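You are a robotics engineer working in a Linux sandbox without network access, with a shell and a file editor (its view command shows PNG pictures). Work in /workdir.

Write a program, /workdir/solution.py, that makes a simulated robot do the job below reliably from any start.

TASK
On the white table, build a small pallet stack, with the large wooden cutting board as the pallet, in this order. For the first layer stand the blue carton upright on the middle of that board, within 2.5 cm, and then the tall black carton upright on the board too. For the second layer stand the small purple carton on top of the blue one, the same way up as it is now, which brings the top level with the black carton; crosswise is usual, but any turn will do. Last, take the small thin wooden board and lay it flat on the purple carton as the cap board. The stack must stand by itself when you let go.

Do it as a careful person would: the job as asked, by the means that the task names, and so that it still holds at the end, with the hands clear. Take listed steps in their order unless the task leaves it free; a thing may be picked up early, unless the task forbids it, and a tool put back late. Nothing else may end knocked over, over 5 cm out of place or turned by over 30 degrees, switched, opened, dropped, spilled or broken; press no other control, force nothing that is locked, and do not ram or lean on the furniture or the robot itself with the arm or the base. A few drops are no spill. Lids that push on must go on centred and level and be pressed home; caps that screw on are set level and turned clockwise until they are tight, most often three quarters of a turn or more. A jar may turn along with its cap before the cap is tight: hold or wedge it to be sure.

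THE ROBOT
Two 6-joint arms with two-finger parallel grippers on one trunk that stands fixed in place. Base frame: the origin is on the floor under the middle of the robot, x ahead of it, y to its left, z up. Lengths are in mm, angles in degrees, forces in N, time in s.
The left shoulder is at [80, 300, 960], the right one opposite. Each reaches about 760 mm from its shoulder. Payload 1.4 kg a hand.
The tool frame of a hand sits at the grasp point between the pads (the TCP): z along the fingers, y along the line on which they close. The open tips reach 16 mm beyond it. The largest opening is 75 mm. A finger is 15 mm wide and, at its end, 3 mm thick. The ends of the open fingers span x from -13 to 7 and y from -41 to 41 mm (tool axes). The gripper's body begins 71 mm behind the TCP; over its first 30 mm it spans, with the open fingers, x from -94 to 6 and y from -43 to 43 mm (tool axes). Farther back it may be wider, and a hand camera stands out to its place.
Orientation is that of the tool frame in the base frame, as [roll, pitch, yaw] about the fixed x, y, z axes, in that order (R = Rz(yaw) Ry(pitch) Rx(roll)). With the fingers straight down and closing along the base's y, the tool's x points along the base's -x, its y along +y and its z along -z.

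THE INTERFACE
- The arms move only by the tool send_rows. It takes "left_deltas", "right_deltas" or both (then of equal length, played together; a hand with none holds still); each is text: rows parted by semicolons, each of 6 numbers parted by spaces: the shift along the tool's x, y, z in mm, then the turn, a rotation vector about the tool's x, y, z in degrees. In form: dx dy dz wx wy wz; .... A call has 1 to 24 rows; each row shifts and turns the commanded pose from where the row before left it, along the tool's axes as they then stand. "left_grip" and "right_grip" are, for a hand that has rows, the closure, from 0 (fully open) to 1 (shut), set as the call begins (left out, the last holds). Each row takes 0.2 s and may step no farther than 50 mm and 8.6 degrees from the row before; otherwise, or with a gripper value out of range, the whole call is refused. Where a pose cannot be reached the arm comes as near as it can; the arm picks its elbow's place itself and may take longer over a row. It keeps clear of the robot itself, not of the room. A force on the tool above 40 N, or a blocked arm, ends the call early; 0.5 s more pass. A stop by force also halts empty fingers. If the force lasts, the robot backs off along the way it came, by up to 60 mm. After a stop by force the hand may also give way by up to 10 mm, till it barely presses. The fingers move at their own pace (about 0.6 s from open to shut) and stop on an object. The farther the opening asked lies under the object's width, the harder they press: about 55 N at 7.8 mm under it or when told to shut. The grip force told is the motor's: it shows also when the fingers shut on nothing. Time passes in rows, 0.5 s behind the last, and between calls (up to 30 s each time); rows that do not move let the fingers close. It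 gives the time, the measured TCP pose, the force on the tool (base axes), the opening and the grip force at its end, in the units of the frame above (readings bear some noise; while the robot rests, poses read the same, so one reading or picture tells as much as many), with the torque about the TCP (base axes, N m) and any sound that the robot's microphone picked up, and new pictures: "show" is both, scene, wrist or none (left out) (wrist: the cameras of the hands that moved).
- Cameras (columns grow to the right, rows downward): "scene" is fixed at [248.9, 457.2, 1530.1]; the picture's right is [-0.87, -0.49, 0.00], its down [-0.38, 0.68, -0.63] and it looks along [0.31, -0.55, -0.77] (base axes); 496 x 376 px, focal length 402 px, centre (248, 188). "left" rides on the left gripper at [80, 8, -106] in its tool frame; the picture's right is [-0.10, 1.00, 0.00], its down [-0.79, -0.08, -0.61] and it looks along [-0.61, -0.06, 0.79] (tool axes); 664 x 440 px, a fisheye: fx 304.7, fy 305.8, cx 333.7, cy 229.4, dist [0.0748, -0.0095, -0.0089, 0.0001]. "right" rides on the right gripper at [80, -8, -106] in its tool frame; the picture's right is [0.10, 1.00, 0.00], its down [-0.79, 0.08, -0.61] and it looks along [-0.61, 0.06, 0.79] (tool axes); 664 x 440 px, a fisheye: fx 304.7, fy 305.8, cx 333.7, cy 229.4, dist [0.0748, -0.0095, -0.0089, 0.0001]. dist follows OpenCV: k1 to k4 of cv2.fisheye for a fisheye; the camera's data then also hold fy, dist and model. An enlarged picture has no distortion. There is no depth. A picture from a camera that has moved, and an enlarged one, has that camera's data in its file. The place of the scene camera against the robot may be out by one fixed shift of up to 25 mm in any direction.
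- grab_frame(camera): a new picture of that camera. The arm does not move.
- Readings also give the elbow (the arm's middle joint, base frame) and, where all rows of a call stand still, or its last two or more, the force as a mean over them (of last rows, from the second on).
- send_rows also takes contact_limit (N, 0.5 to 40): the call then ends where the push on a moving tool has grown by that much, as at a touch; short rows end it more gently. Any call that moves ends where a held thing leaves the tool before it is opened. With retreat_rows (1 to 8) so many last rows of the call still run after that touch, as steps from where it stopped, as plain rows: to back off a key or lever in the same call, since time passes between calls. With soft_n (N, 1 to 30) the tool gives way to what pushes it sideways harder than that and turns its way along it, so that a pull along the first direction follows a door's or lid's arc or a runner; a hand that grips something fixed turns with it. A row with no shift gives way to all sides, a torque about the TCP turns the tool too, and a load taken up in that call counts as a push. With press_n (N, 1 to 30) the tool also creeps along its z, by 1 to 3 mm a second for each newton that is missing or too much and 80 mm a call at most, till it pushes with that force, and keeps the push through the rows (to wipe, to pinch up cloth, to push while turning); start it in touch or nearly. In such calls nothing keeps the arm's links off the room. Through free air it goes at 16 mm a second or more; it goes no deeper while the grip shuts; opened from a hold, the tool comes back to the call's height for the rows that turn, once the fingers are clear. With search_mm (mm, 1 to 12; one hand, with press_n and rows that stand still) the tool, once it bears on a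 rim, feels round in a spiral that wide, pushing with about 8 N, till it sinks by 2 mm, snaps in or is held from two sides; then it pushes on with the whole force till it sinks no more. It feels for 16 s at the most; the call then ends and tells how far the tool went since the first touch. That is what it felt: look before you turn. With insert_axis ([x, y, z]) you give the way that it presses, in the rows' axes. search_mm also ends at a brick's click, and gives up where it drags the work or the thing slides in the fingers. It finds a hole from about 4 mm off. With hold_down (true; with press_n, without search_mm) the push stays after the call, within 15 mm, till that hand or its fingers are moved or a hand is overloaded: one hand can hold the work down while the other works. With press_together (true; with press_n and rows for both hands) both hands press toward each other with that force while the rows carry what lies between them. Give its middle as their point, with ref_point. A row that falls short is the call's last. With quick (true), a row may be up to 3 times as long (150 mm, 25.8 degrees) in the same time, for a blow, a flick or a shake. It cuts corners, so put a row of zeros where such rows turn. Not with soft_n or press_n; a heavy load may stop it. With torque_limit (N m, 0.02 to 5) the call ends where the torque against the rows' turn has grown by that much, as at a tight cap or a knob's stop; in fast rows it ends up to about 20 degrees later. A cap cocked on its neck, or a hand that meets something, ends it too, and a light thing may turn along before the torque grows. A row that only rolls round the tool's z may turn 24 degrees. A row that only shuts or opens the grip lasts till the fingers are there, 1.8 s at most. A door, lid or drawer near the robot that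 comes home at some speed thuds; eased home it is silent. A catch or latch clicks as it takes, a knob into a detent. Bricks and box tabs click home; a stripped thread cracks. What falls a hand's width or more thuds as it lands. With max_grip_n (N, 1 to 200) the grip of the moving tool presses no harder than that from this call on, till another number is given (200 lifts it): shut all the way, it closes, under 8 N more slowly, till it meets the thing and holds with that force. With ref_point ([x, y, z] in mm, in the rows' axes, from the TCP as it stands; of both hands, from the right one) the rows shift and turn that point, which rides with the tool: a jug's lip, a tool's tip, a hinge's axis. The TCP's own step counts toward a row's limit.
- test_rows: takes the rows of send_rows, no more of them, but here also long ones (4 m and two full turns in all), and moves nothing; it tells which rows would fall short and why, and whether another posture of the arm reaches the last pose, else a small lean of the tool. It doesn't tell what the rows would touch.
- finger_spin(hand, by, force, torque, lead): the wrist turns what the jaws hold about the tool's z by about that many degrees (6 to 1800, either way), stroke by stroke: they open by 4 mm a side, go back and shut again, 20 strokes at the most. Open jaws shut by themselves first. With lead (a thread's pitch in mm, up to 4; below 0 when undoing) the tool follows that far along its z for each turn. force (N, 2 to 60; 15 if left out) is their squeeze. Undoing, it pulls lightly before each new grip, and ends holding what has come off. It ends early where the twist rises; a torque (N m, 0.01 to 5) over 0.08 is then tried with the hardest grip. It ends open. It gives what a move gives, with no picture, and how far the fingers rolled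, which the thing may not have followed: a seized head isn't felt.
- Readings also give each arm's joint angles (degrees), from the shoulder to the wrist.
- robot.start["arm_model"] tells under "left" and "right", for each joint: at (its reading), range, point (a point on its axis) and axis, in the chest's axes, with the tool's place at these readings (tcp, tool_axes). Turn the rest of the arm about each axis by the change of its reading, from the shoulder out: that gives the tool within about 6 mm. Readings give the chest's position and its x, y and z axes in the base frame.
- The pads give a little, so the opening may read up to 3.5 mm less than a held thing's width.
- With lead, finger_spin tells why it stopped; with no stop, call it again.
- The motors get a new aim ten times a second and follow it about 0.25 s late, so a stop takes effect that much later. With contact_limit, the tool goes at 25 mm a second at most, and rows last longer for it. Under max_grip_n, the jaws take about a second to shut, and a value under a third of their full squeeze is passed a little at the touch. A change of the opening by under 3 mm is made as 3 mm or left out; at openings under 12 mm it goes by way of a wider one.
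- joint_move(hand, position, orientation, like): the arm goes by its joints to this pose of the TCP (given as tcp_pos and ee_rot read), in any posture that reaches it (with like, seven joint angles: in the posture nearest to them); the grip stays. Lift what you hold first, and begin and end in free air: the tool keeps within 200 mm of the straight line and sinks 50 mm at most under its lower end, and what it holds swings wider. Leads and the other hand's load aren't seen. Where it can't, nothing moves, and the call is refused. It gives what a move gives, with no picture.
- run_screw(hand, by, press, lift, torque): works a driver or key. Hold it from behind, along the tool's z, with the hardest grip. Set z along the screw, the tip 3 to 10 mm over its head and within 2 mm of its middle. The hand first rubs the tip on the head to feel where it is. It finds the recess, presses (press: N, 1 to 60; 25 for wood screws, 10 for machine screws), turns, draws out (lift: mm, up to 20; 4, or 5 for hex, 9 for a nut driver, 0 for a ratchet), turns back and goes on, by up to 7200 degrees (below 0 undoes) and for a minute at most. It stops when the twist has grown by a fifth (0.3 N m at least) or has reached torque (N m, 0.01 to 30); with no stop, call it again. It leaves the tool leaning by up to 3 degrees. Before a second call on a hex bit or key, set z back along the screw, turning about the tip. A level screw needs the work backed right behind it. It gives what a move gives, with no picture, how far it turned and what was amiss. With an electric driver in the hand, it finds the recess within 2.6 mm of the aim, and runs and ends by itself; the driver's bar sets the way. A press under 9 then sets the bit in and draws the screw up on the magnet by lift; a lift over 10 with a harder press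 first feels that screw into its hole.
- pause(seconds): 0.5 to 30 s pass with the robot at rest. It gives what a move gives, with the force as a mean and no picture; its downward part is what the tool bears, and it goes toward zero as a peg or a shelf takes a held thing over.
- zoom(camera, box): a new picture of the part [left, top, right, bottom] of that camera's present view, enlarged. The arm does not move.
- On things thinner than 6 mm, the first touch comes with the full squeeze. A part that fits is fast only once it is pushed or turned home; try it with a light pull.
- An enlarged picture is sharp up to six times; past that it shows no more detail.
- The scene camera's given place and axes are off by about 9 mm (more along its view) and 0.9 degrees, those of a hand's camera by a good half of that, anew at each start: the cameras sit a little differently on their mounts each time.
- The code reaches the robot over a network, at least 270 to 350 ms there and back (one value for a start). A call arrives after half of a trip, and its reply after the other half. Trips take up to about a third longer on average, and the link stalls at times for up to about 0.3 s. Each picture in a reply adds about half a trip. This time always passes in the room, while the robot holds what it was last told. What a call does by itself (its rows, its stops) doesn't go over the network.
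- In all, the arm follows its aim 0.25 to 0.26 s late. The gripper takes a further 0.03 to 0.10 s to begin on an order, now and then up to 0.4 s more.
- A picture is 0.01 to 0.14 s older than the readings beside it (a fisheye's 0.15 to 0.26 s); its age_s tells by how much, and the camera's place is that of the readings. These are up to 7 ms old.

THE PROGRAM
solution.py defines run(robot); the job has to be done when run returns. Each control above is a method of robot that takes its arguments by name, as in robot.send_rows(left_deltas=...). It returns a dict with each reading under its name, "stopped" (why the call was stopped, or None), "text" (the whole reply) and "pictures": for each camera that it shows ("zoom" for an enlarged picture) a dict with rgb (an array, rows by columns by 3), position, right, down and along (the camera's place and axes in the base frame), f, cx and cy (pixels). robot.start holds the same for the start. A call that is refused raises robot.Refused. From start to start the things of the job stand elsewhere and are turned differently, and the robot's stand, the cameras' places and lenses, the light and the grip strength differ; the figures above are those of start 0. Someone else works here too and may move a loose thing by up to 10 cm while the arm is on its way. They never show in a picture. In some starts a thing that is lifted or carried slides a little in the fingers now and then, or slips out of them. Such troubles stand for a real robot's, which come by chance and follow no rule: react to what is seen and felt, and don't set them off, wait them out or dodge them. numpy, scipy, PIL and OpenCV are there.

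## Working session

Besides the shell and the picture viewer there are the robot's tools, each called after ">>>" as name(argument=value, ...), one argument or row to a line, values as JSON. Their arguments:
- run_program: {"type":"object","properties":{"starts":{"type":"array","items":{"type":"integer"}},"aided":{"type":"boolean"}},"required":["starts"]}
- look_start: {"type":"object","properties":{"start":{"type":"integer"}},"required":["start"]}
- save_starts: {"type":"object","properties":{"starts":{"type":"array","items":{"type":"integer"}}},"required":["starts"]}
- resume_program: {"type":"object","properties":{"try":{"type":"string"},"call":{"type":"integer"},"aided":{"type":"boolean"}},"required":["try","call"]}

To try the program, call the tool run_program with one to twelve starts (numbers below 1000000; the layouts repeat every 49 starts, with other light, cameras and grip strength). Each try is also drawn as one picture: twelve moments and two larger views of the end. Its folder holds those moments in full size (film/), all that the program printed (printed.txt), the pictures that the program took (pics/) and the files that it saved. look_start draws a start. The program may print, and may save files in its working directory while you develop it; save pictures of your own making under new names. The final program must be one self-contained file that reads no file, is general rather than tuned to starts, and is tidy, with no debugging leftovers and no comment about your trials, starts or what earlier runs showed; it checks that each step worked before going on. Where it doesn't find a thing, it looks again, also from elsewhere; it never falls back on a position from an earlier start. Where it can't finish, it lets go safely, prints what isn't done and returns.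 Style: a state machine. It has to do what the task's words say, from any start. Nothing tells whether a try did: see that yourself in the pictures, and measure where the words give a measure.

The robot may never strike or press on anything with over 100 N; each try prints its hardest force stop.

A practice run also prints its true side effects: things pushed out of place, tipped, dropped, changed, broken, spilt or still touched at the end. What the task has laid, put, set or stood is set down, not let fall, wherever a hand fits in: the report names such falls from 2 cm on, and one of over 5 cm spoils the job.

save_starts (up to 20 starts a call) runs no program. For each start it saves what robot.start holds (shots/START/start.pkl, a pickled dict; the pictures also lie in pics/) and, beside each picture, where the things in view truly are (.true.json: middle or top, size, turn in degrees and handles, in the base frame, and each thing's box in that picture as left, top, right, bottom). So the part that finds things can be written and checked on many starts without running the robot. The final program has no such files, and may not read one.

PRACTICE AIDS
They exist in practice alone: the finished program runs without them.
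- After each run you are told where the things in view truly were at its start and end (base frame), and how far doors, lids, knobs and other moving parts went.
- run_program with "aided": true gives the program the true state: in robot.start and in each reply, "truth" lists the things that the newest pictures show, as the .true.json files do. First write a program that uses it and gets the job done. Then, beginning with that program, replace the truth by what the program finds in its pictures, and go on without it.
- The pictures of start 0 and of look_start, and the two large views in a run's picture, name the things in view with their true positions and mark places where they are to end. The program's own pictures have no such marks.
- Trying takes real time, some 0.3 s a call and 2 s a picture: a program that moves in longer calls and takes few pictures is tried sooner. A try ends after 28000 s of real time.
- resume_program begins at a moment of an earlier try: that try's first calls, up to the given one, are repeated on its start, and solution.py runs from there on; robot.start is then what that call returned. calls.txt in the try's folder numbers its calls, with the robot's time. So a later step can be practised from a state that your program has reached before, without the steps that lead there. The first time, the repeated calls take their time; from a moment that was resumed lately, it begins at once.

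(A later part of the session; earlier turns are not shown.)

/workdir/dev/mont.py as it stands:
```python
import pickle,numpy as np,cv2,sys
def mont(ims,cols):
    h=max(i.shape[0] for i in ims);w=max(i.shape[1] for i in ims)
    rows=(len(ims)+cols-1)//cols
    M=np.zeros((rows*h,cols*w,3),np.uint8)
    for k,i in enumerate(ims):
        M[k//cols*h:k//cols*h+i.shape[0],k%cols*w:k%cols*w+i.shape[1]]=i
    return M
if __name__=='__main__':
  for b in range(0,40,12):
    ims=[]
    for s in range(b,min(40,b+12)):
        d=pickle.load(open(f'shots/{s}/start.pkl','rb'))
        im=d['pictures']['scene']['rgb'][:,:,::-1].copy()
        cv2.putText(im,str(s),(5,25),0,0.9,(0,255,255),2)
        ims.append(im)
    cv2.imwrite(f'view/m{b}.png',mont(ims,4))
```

View /workdir/view/m0.png

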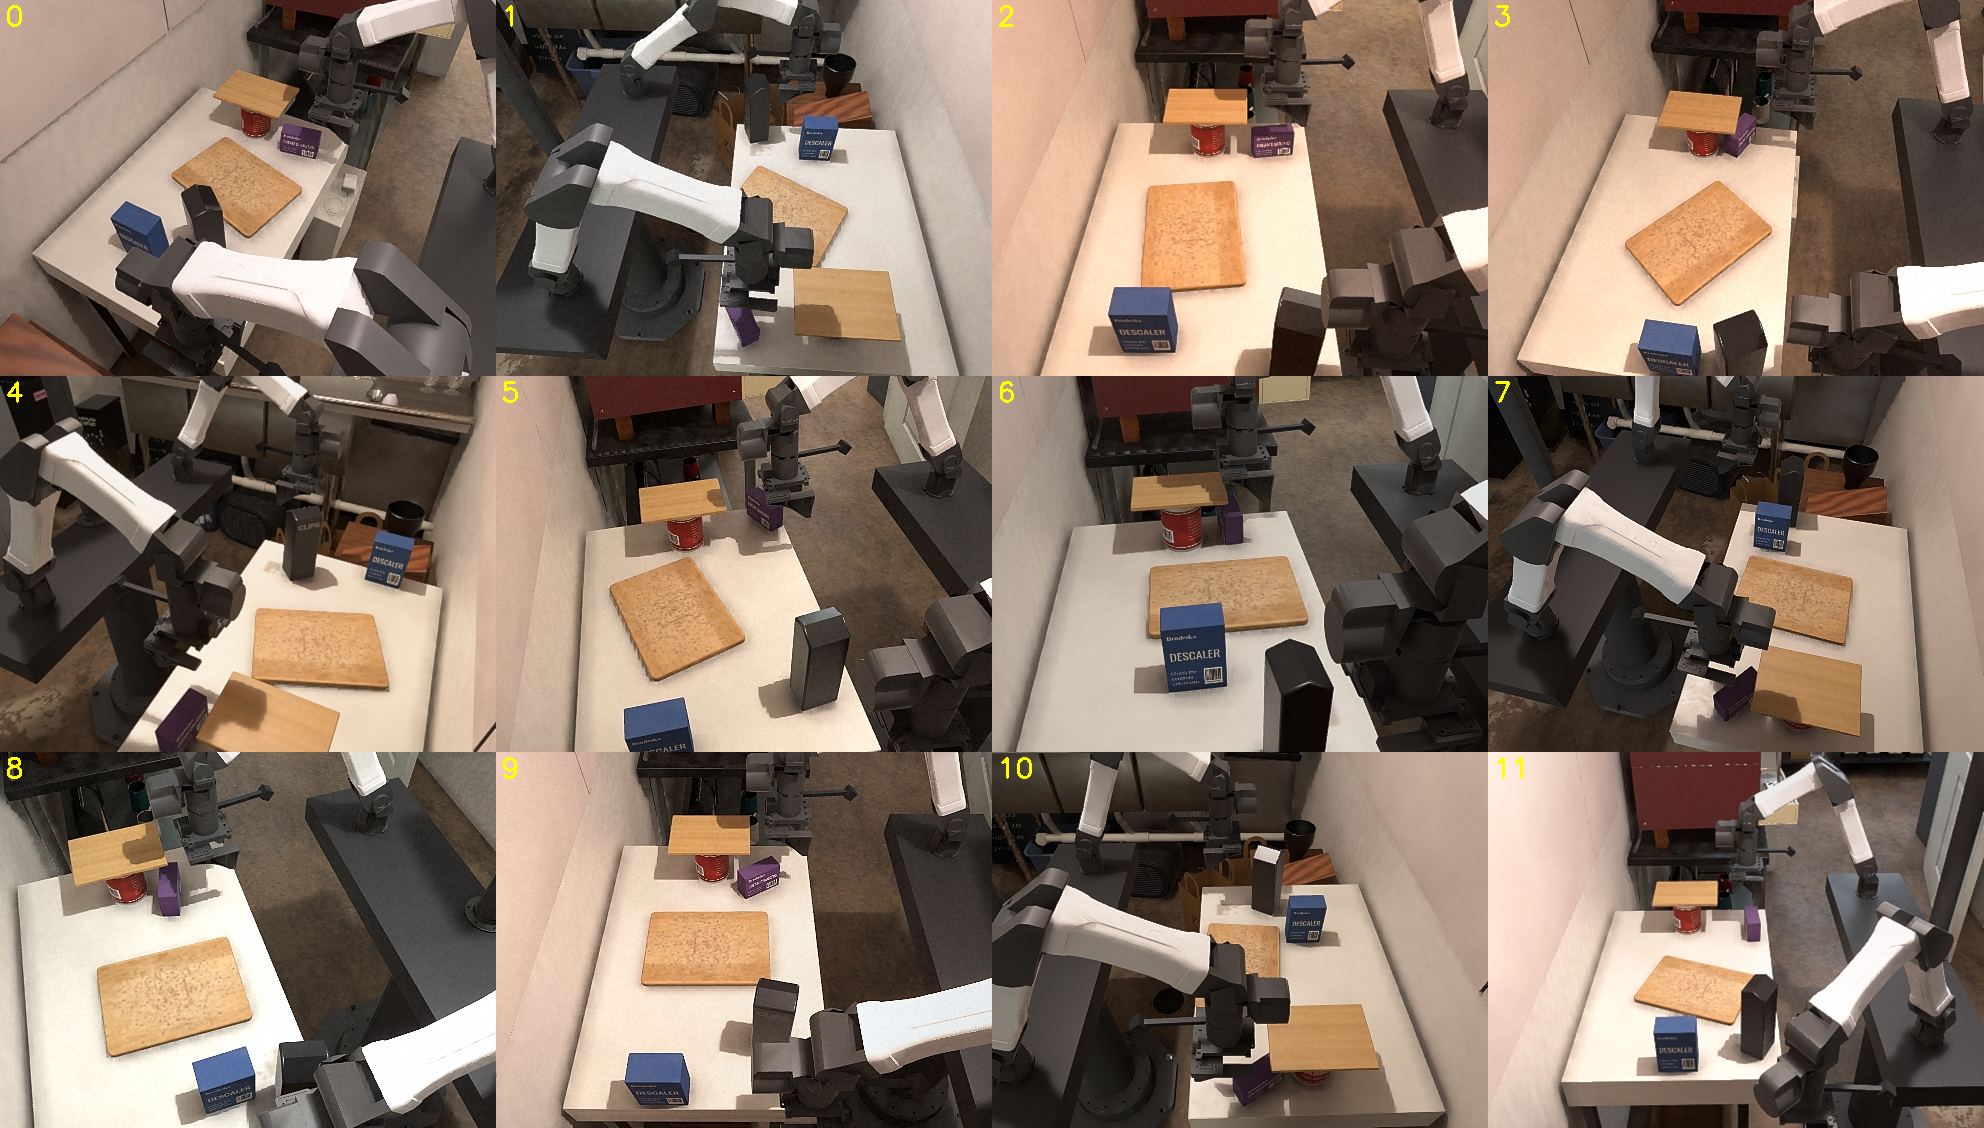

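View /workdir/view/m12.png

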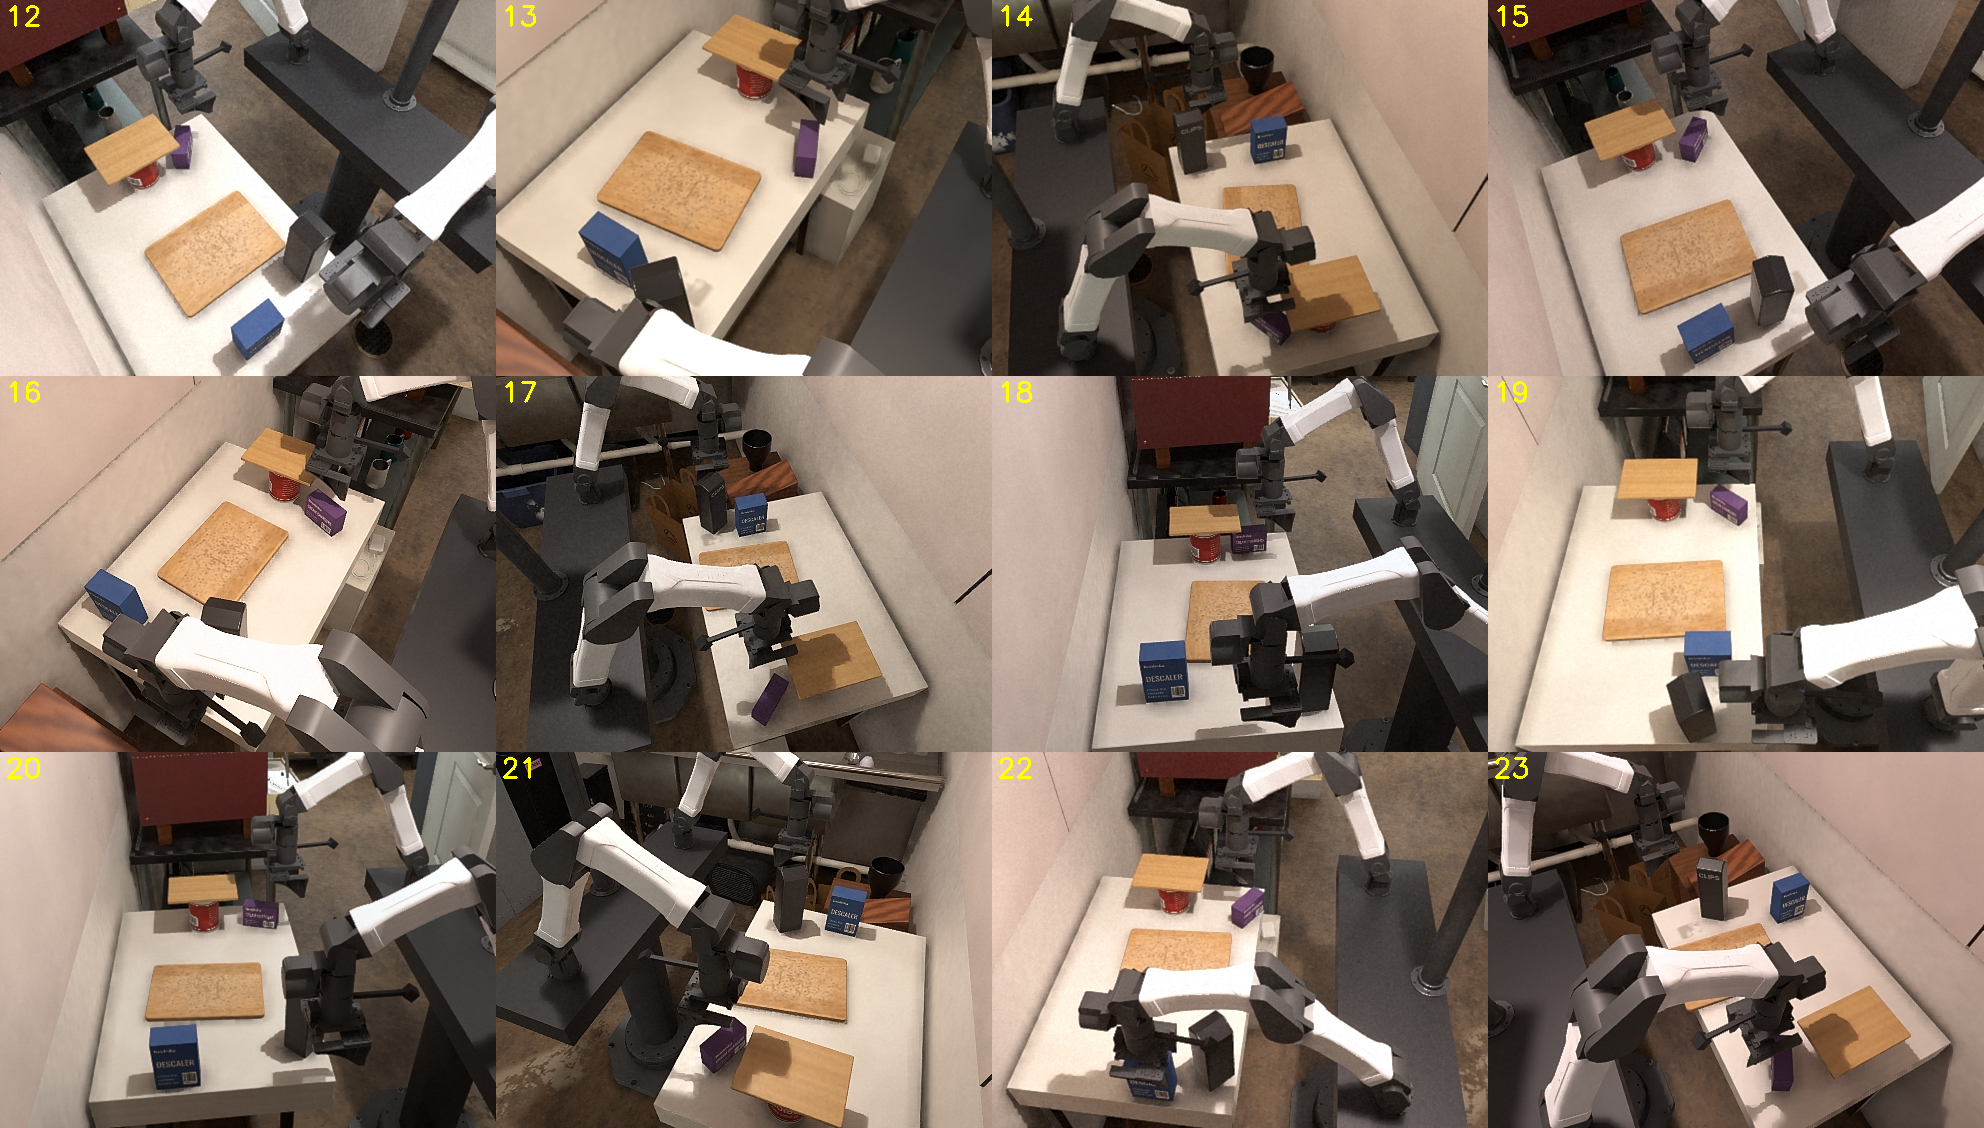

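View /workdir/view/m24.png

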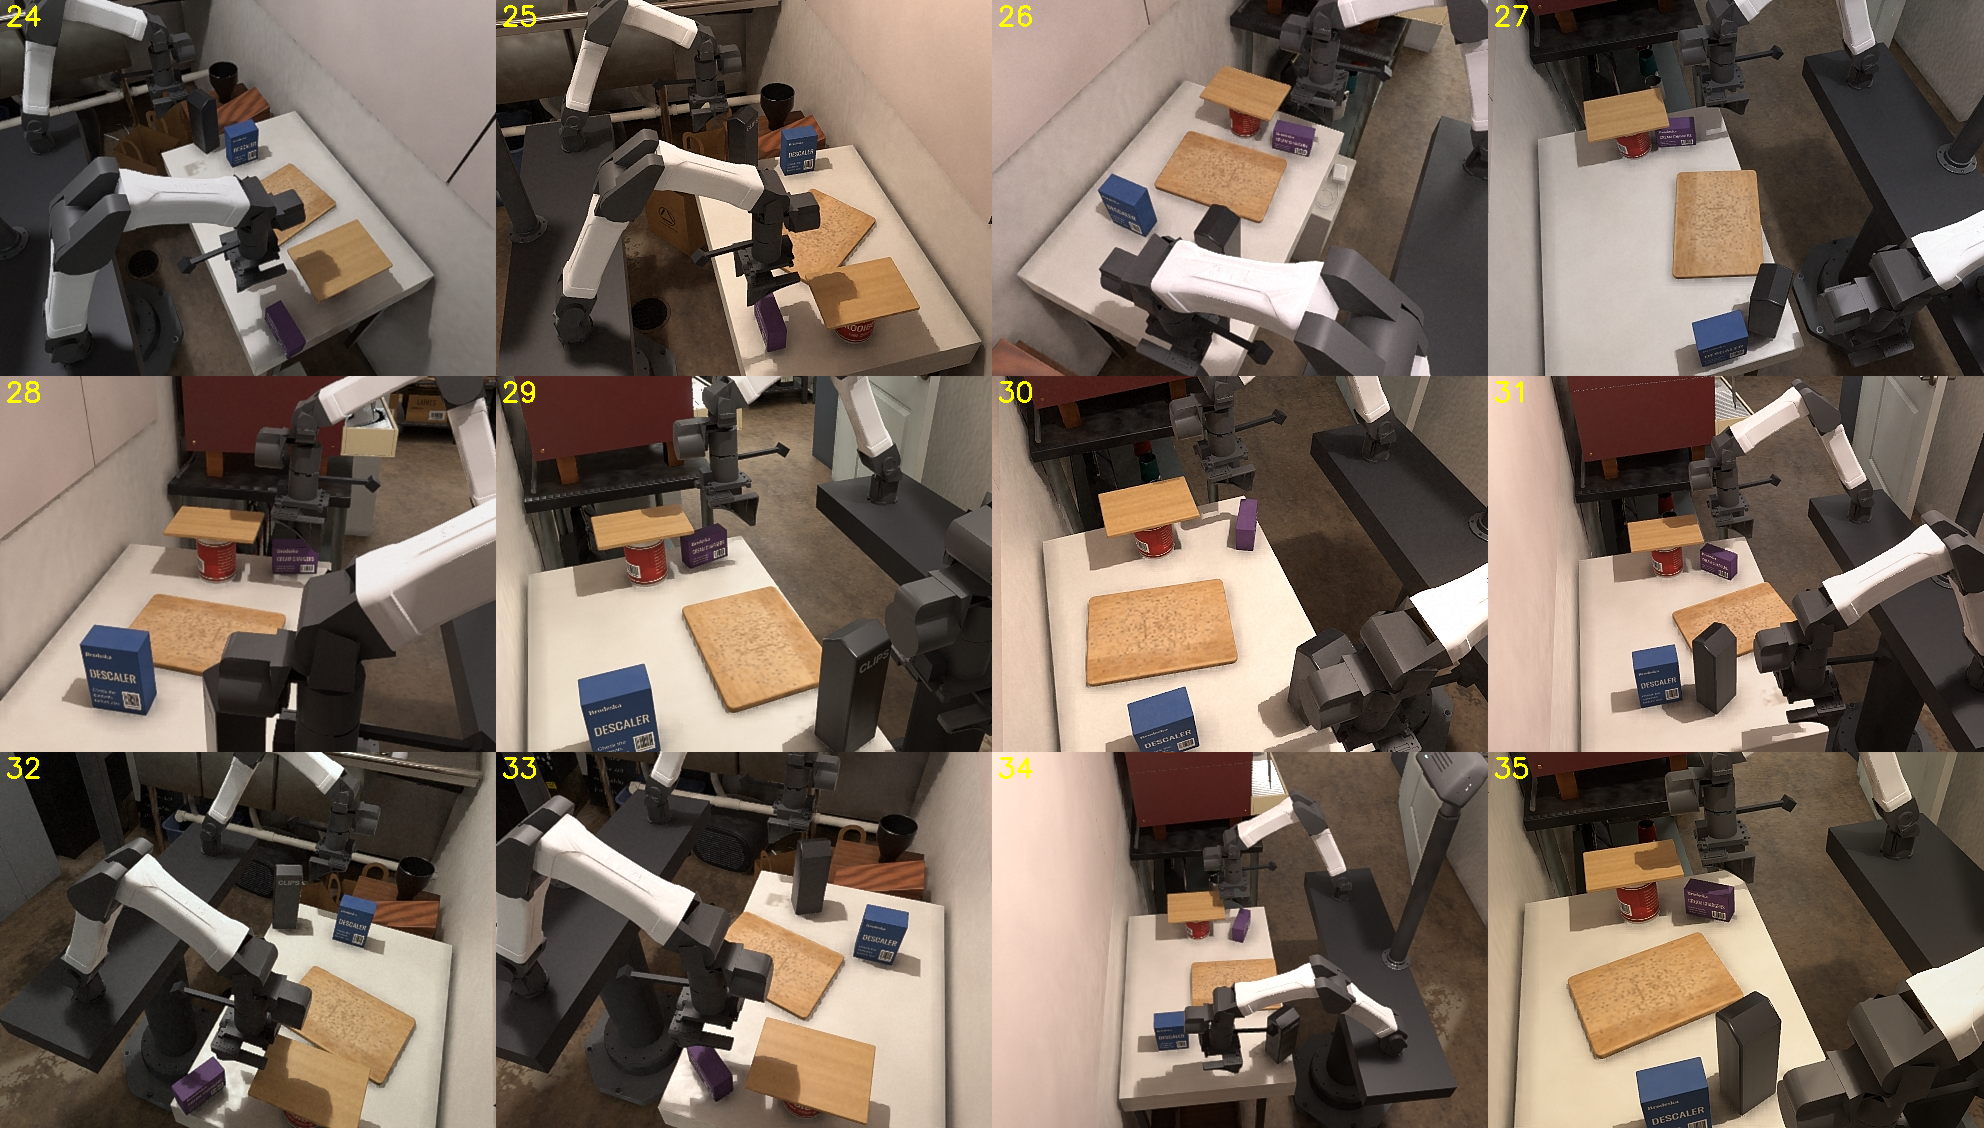

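```bash
cd /workdir; cat > solution.py <<'E'
import numpy as np, cv2, os, sys, pickle, time
def sv(name,p):
    cv2.imwrite(name+'.png',p['rgb'][:,:,::-1]); print(name,{k:(v if k!='rgb' else v.shape) for k,v in p.items()})
def run(robot):
    print(os.getcwd(), sys.version, os.cpu_count(), os.path.exists('/workdir/dev'))
    print([a for a in dir(robot) if not a.startswith('_')])
    r=robot.zoom(camera='scene',box=[270,200,390,340]); print(r['text']); print(r.keys()); sv('z_black',r['pictures']['zoom'])
    r=robot.zoom(camera='scene',box=[210,10,380,170]); sv('z_grip',r['pictures']['zoom'])
    r=robot.zoom(camera='left',box=[150,100,550,400]); sv('z_left',r['pictures']['zoom'])
    r=robot.grab_frame(camera='left'); print(r['text']); print(r.keys())
    def show(r): print(r['time'],r['left_tcp_pos'],r['left_ee_rot'],r['left_force'],r['left_joint angles'],r['left_opening'],r['stopped'])
    r=robot.send_rows(left_deltas='0 0 0 0 0 0'); print(r['text']); print(r.keys())
    for i in range(3): show(robot.send_rows(left_deltas='0 0 0 0 0 0'))
    show(robot.send_rows(left_deltas='0 0 -40 0 0 0;0 0 -40 0 0 0;0 0 -40 0 0 0'))
    for i in range(3): show(robot.send_rows(left_deltas='0 0 0 0 0 0'))
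    for i in range(6): show(robot.send_rows(left_deltas='0 2 0 0 0 0'))
    for i in range(6): show(robot.send_rows(left_deltas='0 -2 0 0 0 0'))
    for i in range(6): show(robot.send_rows(left_deltas='0 0 2 0 0 0'))
    for i in range(6): show(robot.send_rows(left_deltas='0 0 -2 0 0 0'))
    for i in range(6): show(robot.send_rows(left_deltas='2 0 0 0 0 0'))
    r=robot.test_rows(left_deltas='-100 0 0 0 0 0;-300 0 0 0 0 0'); print(r)
    r=robot.joint_move(hand='left',position=[350,300,1050],orientation=[180,0,180]); print(r['text'])
    for i in range(3): show(robot.send_rows(left_deltas='0 0 0 0 0 0'))
    r=robot.pause(seconds=1); print(r['text'])
    r=robot.send_rows(left_deltas='0 0 0 0 0 0',left_grip=1,max_grip_n=10,show='both'); print(r['text']); print(r.get('truth'))
    for c,p in r['pictures'].items(): sv('c_'+c,p)
E
```

```text
(no output)
```

>>> run_program(
  starts=[5],
  aided=true,
)

```text
start 5: the program crashed; ended at 44 s after 44 calls; force stops 0; side effects: none; picture: runs/003_start5/film.png
truly, at the start (base frame, mm): descaler box middle [768.0, 166.0, 825.0], turned 0.0 degrees; fruit board top [725.0, -140.0, 774.0], turned 107.0 degrees; clip box middle [498.0, 104.0, 862.0], turned 7.0 degrees; cream charger box middle [463.0, -409.0, 795.0], turned -64.0 degrees; sandwich board middle [670.0, -370.0, 885.0], turned 0.0 degrees; caddy tin middle [670.0, -370.0, 820.0], turned 0.0 degrees; wooden board middle [725.0, -140.0, 767.0], turned 107.0 degrees
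truly, at the end (base frame, mm): descaler box middle [768.0, 166.0, 825.0], turned 0.0 degrees; fruit board top [725.0, -140.0, 774.0], turned 107.0 degrees; clip box middle [498.0, 104.0, 862.0], turned 7.0 degrees; cream charger box middle [463.0, -409.0, 795.0], turned -64.0 degrees; sandwich board middle [670.0, -370.0, 885.0], turned 0.0 degrees; caddy tin middle [670.0, -370.0, 820.0], turned 0.0 degrees; wooden board middle [725.0, -140.0, 767.0], turned 107.0 degrees
.2, 25.4, 0.0, 68.7, 87.3, 90.2, -0.3] 75.0 None
39.9 [389.3, 299.1, 1002.4] [179.8, -1.4, 179.4] [5.2, 1.1, 3.0] [0.3, 24.8, 0.0, 69.4, 87.2, 90.2, -0.3] 75.0 None
40.9 [386.6, 298.9, 1002.2] [179.8, -1.5, 179.4] [7.1, 1.3, 3.0] [0.4, 24.1, 0.0, 70.5, 86.9, 90.2, -0.2] 75.0 None
42.0 [385.2, 299.1, 1002.0] [179.8, -1.5, 179.4] [3.5, 0.8, 1.4] [0.3, 23.7, 0.0, 71.1, 86.7, 90.2, -0.2] 75.0 None
43.0 [383.4, 299.1, 1001.8] [179.8, -1.5, 179.4] [5.3, -0.3, 2.1] [0.3, 23.2, 0.0, 71.8, 86.5, 90.2, -0.2] 75.0 None
{'stopped': None, 'text': 'left hand would fall short: row 1, 2 (row 1: joint 4 at its end (1 is at the shoulder); short by 81.0 mm and 0.0 degrees; no clear posture reaches the last pose from here)', 'left hand would fall short': 'row 1, 2 (row 1: joint 4 at its end (1 is at the shoulder); short by 81.0 mm and 0.0 degrees; no clear posture reaches the last pose from here)', 'truth': [{'name': 'descaler box', 'centre': [768.0, 166.0, 825.0], 'size': [90.0, 50.0, 130.0], 'yaw': 0.0, 'tilt': 0, 'foot_top_z': [760.0, 890.0]}, {'name': 'fruit board', 'top': [725.0, -140.0, 774.0], 'size': [258.0, 180.0], 'yaw': 107.0}, {'name': 'clip box', 'centre': [498.0, 104.0, 862.0], 'size': [70.0, 60.0, 205.0], 'yaw': 7.0, 'tilt': 0, 'foot_top_z': [760.0, 965.0]}, {'name': 'cream charger box', 'centre': [463.0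, -409.0, 795.0], 'size': [100.0, 40.0, 70.0], 'yaw': -64.0, 'tilt': 0, 'foot_top_z': [760.0, 830.0]}, {'name': 'sandwich board', 'centre': [670.0, -370.0, 885.0], 'size': [190.0, 132.0, 10.0], 'yaw': 0.0, 'tilt': 0, 'foot_top_z': [880.0, 890.0]}, {'name': 'caddy tin', 'centre': [670.0, -370.0, 820.0], 'size': [84.0, 84.0, 120.0], 'yaw': 0.0, 'tilt': 0, 'foot_top_z': [760.0, 880.0]}, {'name': 'wooden board', 'centre': [725.0, -140.0, 767.0], 'size': [280.0, 200.0, 14.0], 'yaw': 107.0, 'tilt': 0, 'foot_top_z': [760.0, 774.0]}], 'pictures': {}}
Traceback (most recent call last):
  File "solution.py", line 22, in run
    r=robot.joint_move(hand='left',position=[350,300,1050],orientation=[180,0,180]); print(r['text'])
Refused: it found no way there; nothing moved
```

```bash
cd /workdir; ls -R runs/003_start5 | head -60; cut -c1-420 runs/003_start5/printed.txt | head -120; head -5 runs/003_start5/calls.txt
```

```text
runs/003_start5:
calls.txt
film
film.png
pics
printed.txt
solution.py
z_black.png
z_grip.png
z_left.png

runs/003_start5/film:
00_0s.png
01_5s.png
02_11s.png
03_11s.png
04_16s.png
05_22s.png
06_27s.png
07_32s.png
08_38s.png
09_38s.png
10_43s.png
11_44s.png

runs/003_start5/pics:
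000_left.json
000_left.png
000_right.json
000_right.png
000_scene.json
000_scene.png
001_zoom.json
001_zoom.png
002_zoom.json
002_zoom.png
003_zoom.json
003_zoom.png
004_left.json
004_left.png
/workdir/runs/003_start5 3.13.15 (main, Aug  5 2026, 12:25:43) [GCC 15.3.0] 2 True
['Refused', 'start']
2.69 times; it has an f, cx and cy of its own
dict_keys(['stopped', 'text', '2.69 times; it has an f, cx and cy of its own', 'truth', 'pictures'])
z_black {'position': array([ 707.4,  538.4, 1513.6]), 'right': array([-0.9785,  0.2062,  0.    ]), 'down': array([ 0.1441,  0.6839, -0.7152]), 'along': array([-0.1475, -0.6998, -0.6989]), 'f': 1263.7, 'cx': 27.8, 'cy': -32.2, 'age_s': 0.064, 'rgb': (376, 496, 3)}
z_grip {'position': array([ 707.4,  538.4, 1513.6]), 'right': array([-0.9785,  0.2062,  0.    ]), 'down': array([ 0.1441,  0.6839, -0.7152]), 'along': array([-0.1475, -0.6998, -0.6989]), 'f': 1105.7, 'cx': 137.6, 'cy': 418.3, 'age_s': 0.073, 'rgb': (376, 496, 3)}
z_left {'position': array([316.1, 307. , 999.6]), 'right': array([0.108 , 0.9941, 0.0011]), 'down': array([ 0.7964, -0.0872,  0.5984]), 'along': array([ 0.595 , -0.0638, -0.8012]), 'f': 400.7, 'cx': 296.2, 'cy': 291.6, 'age_s': 0.222, 'rgb': (664, 664, 3)}
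taken
dict_keys(['stopped', 'text', 'taken', 'truth', 'pictures'])
time: 3.0
left_tcp_pos: [393.6, 298.8, 891.9]
left_ee_rot: [179.8, -0.9, 179.4]
left_force: [-0.5, 0.1, -0.7]
left_mean force: [-0.2, -0.09, 0.03]
left_torque: [-0.04, 0.03, 0.02]
left_opening: 75.0
left_grasp_force: 0.0
left_joint angles: [0.3, 26.5, 0.0, 92.2, 62.2, 90.2, -0.2]
left_elbow: [198.1, 299.0, 1196.0]
right_tcp_pos: [399.3, -299.4, 884.7]
right_ee_rot: [-179.7, 0.5, -179.4]
right_force: [0.4, -1.0, 0.2]
right_mean force: [-0.05, 0.17, 0.09]
right_torque: [-0.01, 0.0, 0.04]
right_opening: 75.0
right_grasp_force: 0.1
right_joint angles: [0.3, 26.8, 0.0, 93.2, 59.5, 90.3, -0.3]
right_elbow: [198.9, -298.8, 1196.1]
left joints allow a turn about the tool's z of: [120.0, -120.0]
chest position: [-0.0, 0.0, 959.9]
chest axes: [[1.0, 0.0, 0.0], [0.0, 1.0, 0.0], [0.0, 0.0, 1.0]]
dict_keys(['stopped', 'text', 'time', 'left_tcp_pos', 'left_ee_rot', 'left_force', 'left_mean force', 'left_torque', 'left_opening', 'left_grasp_force', 'left_joint angles', 'left_elbow', 'right_tcp_pos', 'right_ee_rot', 'right_force', 'right_mean force', 'right_torque', 'right_opening', 'right_grasp_force', 'right_joint angles', 'right_elbow', "left joints allow a turn about the tool's z of", 'chest position', 'ches
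4.1 [393.6, 298.8, 891.9] [179.8, -0.9, 179.4] [-0.4, -0.6, 0.0] [0.3, 26.5, 0.0, 92.2, 62.2, 90.2, -0.2] 75.0 None
5.3 [393.6, 298.8, 891.9] [179.8, -0.9, 179.4] [0.0, -0.3, 0.1] [0.3, 26.5, 0.0, 92.2, 62.2, 90.2, -0.2] 75.0 None
6.3 [393.6, 298.8, 891.9] [179.8, -0.9, 179.4] [0.0, 0.4, 0.5] [0.3, 26.5, 0.0, 92.2, 62.2, 90.2, -0.2] 75.0 None
7.8 [394.8, 298.7, 1003.2] [179.8, -1.1, 179.5] [-6.6, 0.2, -4.3] [0.3, 25.9, 0.0, 67.5, 87.7, 90.2, -0.1] 75.0 None
8.9 [394.5, 298.6, 1003.9] [179.8, -1.1, 179.5] [-3.2, 0.1, -2.8] [0.3, 25.9, 0.0, 67.4, 87.9, 90.2, -0.1] 75.0 None
10.0 [394.6, 298.6, 1003.9] [179.8, -1.1, 179.5] [-2.9, -0.6, -2.6] [0.3, 25.9, 0.0, 67.4, 87.9, 90.2, -0.1] 75.0 None
11.1 [394.6, 298.6, 1004.0] [179.8, -1.1, 179.5] [-2.4, -0.6, -1.8] [0.3, 25.9, 0.0, 67.4, 87.9, 90.2, -0.1] 75.0 None
12.1 [394.6, 299.2, 1003.9] [179.8, -1.1, 179.5] [0.1, -0.6, -1.5] [0.3, 25.9, 0.0, 67.4, 87.8, 90.2, -0.2] 75.0 None
13.2 [394.6, 301.2, 1004.2] [179.8, -1.1, 179.6] [-0.9, -0.1, -2.0] [0.0, 25.9, 0.0, 67.4, 87.8, 90.2, -0.5] 75.0 None
14.3 [394.8, 302.6, 1004.2] [179.8, -1.1, 179.6] [-0.4, 0.1, 0.3] [-0.3, 25.9, 0.0, 67.4, 87.8, 90.2, -0.7] 75.0 None
15.3 [394.6, 304.5, 1004.2] [179.8, -1.1, 179.6] [2.5, -1.4, 1.0] [-0.5, 25.9, 0.0, 67.4, 87.8, 90.2, -1.0] 75.0 None
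16.4 [394.7, 306.4, 1004.1] [179.8, -1.1, 179.6] [1.8, 0.3, 0.2] [-0.8, 25.9, 0.0, 67.4, 87.8, 90.2, -1.2] 75.0 None
17.5 [395.0, 308.8, 1004.1] [179.8, -1.0, 179.5] [3.9, -0.5, 1.7] [-1.2, 25.9, 0.0, 67.4, 87.7, 90.2, -1.6] 75.0 None
18.6 [395.0, 308.4, 1004.1] [179.8, -1.0, 179.5] [1.8, -0.7, 0.9] [-1.1, 25.9, 0.0, 67.4, 87.7, 90.2, -1.6] 75.0 None
19.7 [394.9, 307.8, 1004.0] [179.8, -1.0, 179.4] [-0.3, -0.5, -1.0] [-1.0, 25.9, 0.0, 67.4, 87.8, 90.2, -1.6] 75.0 None
20.8 [395.1, 307.0, 1004.1] [179.8, -1.0, 179.4] [2.5, 0.0, 1.2] [-0.9, 25.8, 0.0, 67.4, 87.7, 90.2, -1.5] 75.0 None
21.8 [394.9, 304.2, 1003.9] [179.8, -1.0, 179.4] [-1.9, 0.1, 0.4] [-0.5, 25.9, 0.0, 67.4, 87.8, 90.2, -1.1] 75.0 None
22.9 [395.1, 301.2, 1004.1] [179.8, -1.0, 179.4] [-0.6, 1.3, -1.5] [0.0, 25.9, 0.0, 67.4, 87.7, 90.2, -0.7] 75.0 None
24.0 [395.0, 299.6, 1004.1] [179.8, -1.0, 179.4] [-1.2, 0.6, 0.6] [0.2, 25.9, 0.0, 67.4, 87.7, 90.2, -0.4] 75.0 None
25.0 [395.3, 299.7, 1003.7] [179.8, -0.9, 179.4] [2.3, 1.0, 2.3] [0.2, 25.8, 0.0, 67.6, 87.5, 90.2, -0.4] 75.0 None
26.1 [395.1, 299.4, 1000.4] [179.8, -1.1, 179.4] [8.2, 0.8, 3.7] [0.2, 25.8, 0.0, 68.4, 86.9, 90.2, -0.4] 75.0 None
27.1 [394.9, 299.5, 998.1] [179.8, -1.2, 179.4] [2.2, 0.3, 0.9] [0.2, 25.8, 0.0, 68.9, 86.5, 90.2, -0.4] 75.0 None
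28.2 [393.9, 299.5, 995.3] [179.8, -1.4, 179.4] [3.7, 1.0, 0.7] [0.2, 25.7, 0.0, 69.8, 86.0, 90.2, -0.4] 75.0 None
29.3 [394.4, 299.4, 993.4] [179.8, -1.4, 179.4] [4.7, 0.1, 3.0] [0.2, 25.7, 0.0, 70.2, 85.5, 90.2, -0.4] 75.0 None
30.3 [394.8, 299.6, 990.8] [179.8, -1.3, 179.4] [4.8, -0.3, 2.0] [0.2, 25.6, 0.0, 70.8, 84.9, 90.2, -0.4] 75.0 None
31.4 [393.8, 299.4, 991.1] [179.8, -1.5, 179.4] [-1.2, 0.3, -1.8] [0.2, 25.7, 0.0, 70.8, 85.1, 90.2, -0.4] 75.0 None
32.5 [393.3, 300.2, 992.0] [179.8, -1.7, 179.5] [-4.6, 0.2, -4.1] [0.1, 25.7, 0.0, 70.6, 85.5, 90.2, -0.4] 75.0 None
33.5 [394.5, 299.5, 996.3] [179.8, -1.3, 179.4] [-1.3, 0.6, -1.6] [0.2, 25.7, 0.0, 69.5, 86.1, 90.2, -0.4] 75.0 None
34.5 [393.7, 299.2, 997.7] [179.8, -1.5, 179.4] [-1.9, -0.1, -2.4] [0.3, 25.7, 0.0, 69.1, 86.6, 90.2, -0.3] 75.0 None
35.6 [393.7, 299.5, 1000.0] [179.8, -1.3, 179.4] [-2.1, -0.4, -1.9] [0.2, 25.7, 0.0, 68.6, 87.0, 90.2, -0.4] 75.0 None
36.7 [394.1, 299.6, 1001.9] [179.8, -1.2, 179.4] [-2.7, 0.4, -2.1] [0.2, 25.8, 0.0, 68.1, 87.4, 90.2, -0.4] 75.0 None
37.7 [393.6, 299.4, 1002.0] [179.8, -1.3, 179.4] [1.6, -0.7, 0.2] [0.2, 25.7, 0.0, 68.2, 87.4, 90.2, -0.4] 75.0 None
38.8 [392.2, 299.4, 1001.5] [179.8, -1.4, 179.4] [8.6, 0.8, 2.5] [0.2, 25.4, 0.0, 68.7, 87.3, 90.2, -0.3] 75.0 None
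39.9 [389.3, 299.1, 1002.4] [179.8, -1.4, 179.4] [5.2, 1.1, 3.0] [0.3, 24.8, 0.0, 69.4, 87.2, 90.2, -0.3] 75.0 None
40.9 [386.6, 298.9, 1002.2] [179.8, -1.5, 179.4] [7.1, 1.3, 3.0] [0.4, 24.1, 0.0, 70.5, 86.9, 90.2, -0.2] 75.0 None
42.0 [385.2, 299.1, 1002.0] [179.8, -1.5, 179.4] [3.5, 0.8, 1.4] [0.3, 23.7, 0.0, 71.1, 86.7, 90.2, -0.2] 75.0 None
43.0 [383.4, 299.1, 1001.8] [179.8, -1.5, 179.4] [5.3, -0.3, 2.1] [0.3, 23.2, 0.0, 71.8, 86.5, 90.2, -0.2] 75.0 None
{'stopped': None, 'text': 'left hand would fall short: row 1, 2 (row 1: joint 4 at its end (1 is at the shoulder); short by 81.0 mm and 0.0 degrees; no clear posture reaches the last pose from here)', 'left hand would fall short': 'row 1, 2 (row 1: joint 4 at its end (1 is at the shoulder); short by 81.0 mm and 0.0 degrees; no clear posture reaches the last pose from here)', 'truth': [{'name': 'descaler box', 'centre
Traceback (most recent call last):
  File "solution.py", line 22, in run
    r=robot.joint_move(hand='left',position=[350,300,1050],orientation=[180,0,180]); print(r['text'])
Refused: it found no way there; nothing moved
1 0.2 s zoom
2 0.7 s zoom
3 1.3 s zoom
4 1.8 s grab_frame
5 3.0 s send_rows
```

```bash
cd /workdir; python3 -c "
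import cv2,sys
sys.path.insert(0,'dev')
from mont import mont
ims=[cv2.imread('runs/003_start5/'+n+'.png') for n in ['z_black','z_grip']]
ims=[cv2.resize(i,None,fx=1.5,fy=1.5,interpolation=cv2.INTER_CUBIC) for i in ims]
cv2.imwrite('view/a.png',mont(ims,2))"
```

```text
(no output)
```

View /workdir/view/a.png

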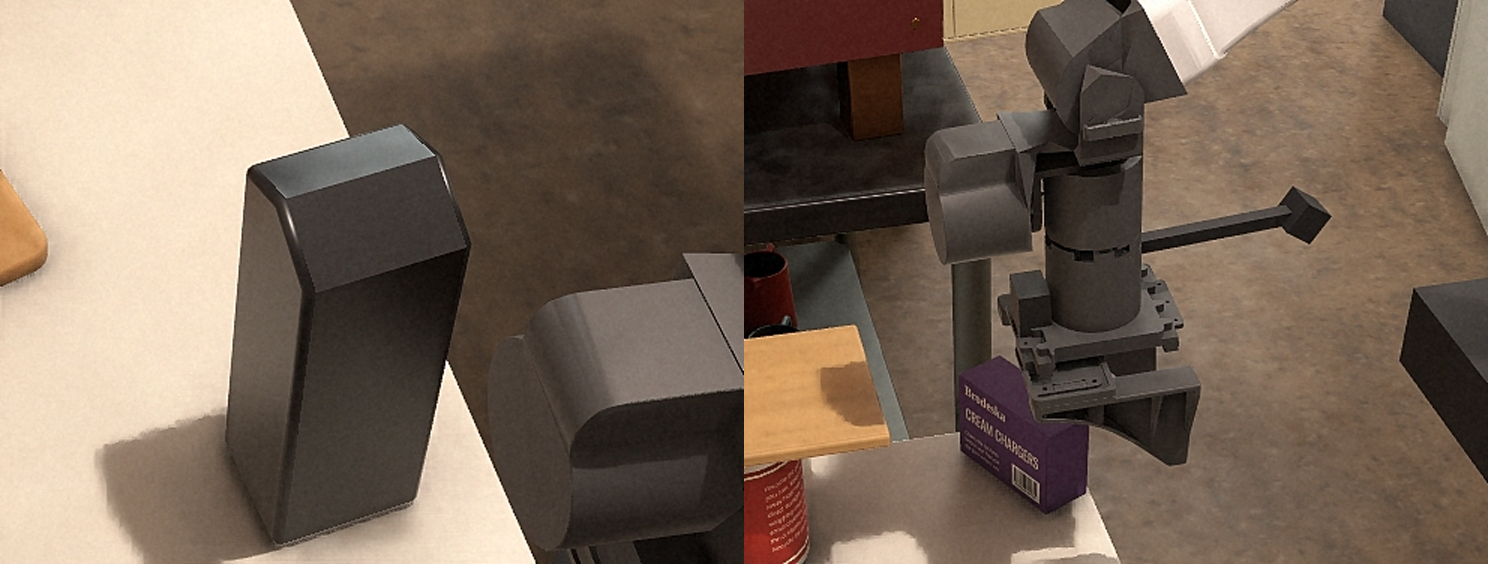

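View /workdir/runs/003_start5/z_left.png

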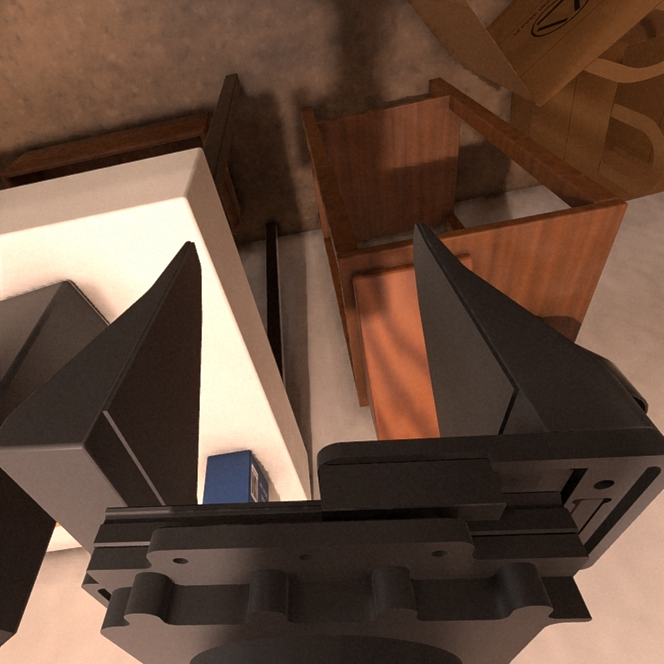

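```bash
cd /workdir; cat > /tmp/t2.py <<'E'
import pickle,numpy as np
for s in [0,1,5,11,22]:
  d=pickle.load(open(f'shots/{s}/start.pkl','rb'))
  for side in ['left','right']:
    m=d['arm_model'][side]; P=np.array(m['point']);A=np.array(m['axis']);q=m['at'];T=np.array(m['tool_axes']).T
    u=P[3]-P[1];f=P[4]-P[3]
    W=P[6]+A[6]*np.dot(P[5]-P[6],A[6])
    print(s,side,np.round([np.linalg.norm(u),np.linalg.norm(f),np.degrees(np.arccos(u@f/np.linalg.norm(u)/np.linalg.norm(f)))-q[3],np.linalg.norm(W-P[4])],2),np.round(T.T@(np.array(m['tcp'])-W),2), P[0], np.round(np.linalg.norm((P[1]-P[0])[:2]),2))
    p=d['pictures'][side]
    from scipy.spatial.transform import Rotation as Rot
    R=Rot.from_euler('xyz',d[side+'_ee_rot'],degrees=True).as_matrix()
    print('    cam',np.round(R.T@(p['position']-d[side+'_tcp_pos']),1),np.round(R.T@p['along'],3),np.round(R.T@p['right'],3),p['f'],p['fy'],p['cx'],p['cy'],p['dist'],p['rgb'].shape)
E
python3 /tmp/t2.py
```

```text
0 left [263.99 252.2  -13.76  73.99] [ 4.4010e+01 -8.0000e-02  1.6631e+02] [ 60.  300.  -40.9] 20.0
    cam [  79.8    7.7 -106.5] [-0.61  -0.059  0.79 ] [-0.097  0.995 -0.001] 304.7 305.8 333.7 229.4 [ 0.0748 -0.0095 -0.0089  0.0001] (440, 664, 3)
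0 right [263.99 252.28 -13.74  73.93] [4.3960e+01 4.0000e-02 1.6634e+02] [  60.  -300.   -40.9] 20.0
    cam [  79.5   -7.7 -106.5] [-0.61   0.059  0.79 ] [0.097 0.995 0.001] 304.7 305.8 333.7 229.4 [ 0.0748 -0.0095 -0.0089  0.0001] (440, 664, 3)
1 left [263.98 252.22 -13.78  74.  ] [ 44.02   0.   166.37] [ 60.  300.  -40.9] 20.0
    cam [  79.7    7.9 -106.6] [-0.609 -0.059  0.791] [-0.097  0.995 -0.   ] 304.7 305.8 333.7 229.4 [ 0.0748 -0.0095 -0.0089  0.0001] (440, 664, 3)
1 right [264.04 252.24 -13.76  73.99] [4.4030e+01 4.0000e-02 1.6632e+02] [  60.  -300.   -40.9] 20.0
    cam [  79.6   -7.7 -106.5] [-0.61   0.061  0.79 ] [ 0.099  0.995 -0.   ] 304.7 305.8 333.7 229.4 [ 0.0748 -0.0095 -0.0089  0.0001] (440, 664, 3)
5 left [264.04 252.29 -13.75  74.07] [4.4000e+01 4.0000e-02 1.6627e+02] [ 60.  300.  -40.9] 20.0
    cam [  79.3    7.9 -106.4] [-0.608 -0.061  0.792] [-0.099  0.995  0.001] 304.7 305.8 333.7 229.4 [ 0.0748 -0.0095 -0.0089  0.0001] (440, 664, 3)
5 right [263.99 252.2  -13.77  74.06] [4.4000e+01 2.0000e-02 1.6624e+02] [  60.  -300.   -40.9] 20.0
    cam [  79.3   -7.5 -106.7] [-0.609  0.058  0.791] [0.096 0.995 0.001] 304.7 305.8 333.7 229.4 [ 0.0748 -0.0095 -0.0089  0.0001] (440, 664, 3)
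11 left [263.98 252.22 -13.76  74.06] [ 4.3970e+01 -2.0000e-02  1.6625e+02] [ 60.  300.  -40.9] 20.02
    cam [  79.8    7.6 -106.3] [-0.609 -0.059  0.791] [-0.097  0.995 -0.   ] 304.7 305.8 333.7 229.4 [ 0.0748 -0.0095 -0.0089  0.0001] (440, 664, 3)
11 right [264.04 252.27 -13.76  74.02] [ 4.4030e+01 -7.0000e-02  1.6638e+02] [  60.  -300.   -40.9] 20.0
    cam [  79.4   -7.8 -106.8] [-0.609  0.059  0.791] [0.098 0.995 0.001] 304.7 305.8 333.7 229.4 [ 0.0748 -0.0095 -0.0089  0.0001] (440, 664, 3)
22 left [263.98 252.25 -13.76  74.06] [4.4040e+01 2.0000e-02 1.6627e+02] [ 60.  300.  -40.9] 20.0
    cam [  79.4    8.1 -106.3] [-0.61 -0.06  0.79] [-0.098  0.995 -0.   ] 304.7 305.8 333.7 229.4 [ 0.0748 -0.0095 -0.0089  0.0001] (440, 664, 3)
22 right [263.99 252.27 -13.77  73.98] [ 4.3960e+01 -3.0000e-02  1.6634e+02] [  60.  -300.   -40.9] 20.0
    cam [  79.5   -7.4 -106.8] [-0.609  0.059  0.791] [ 0.097  0.995 -0.   ] 304.7 305.8 333.7 229.4 [ 0.0748 -0.0095 -0.0089  0.0001] (440, 664, 3)
```

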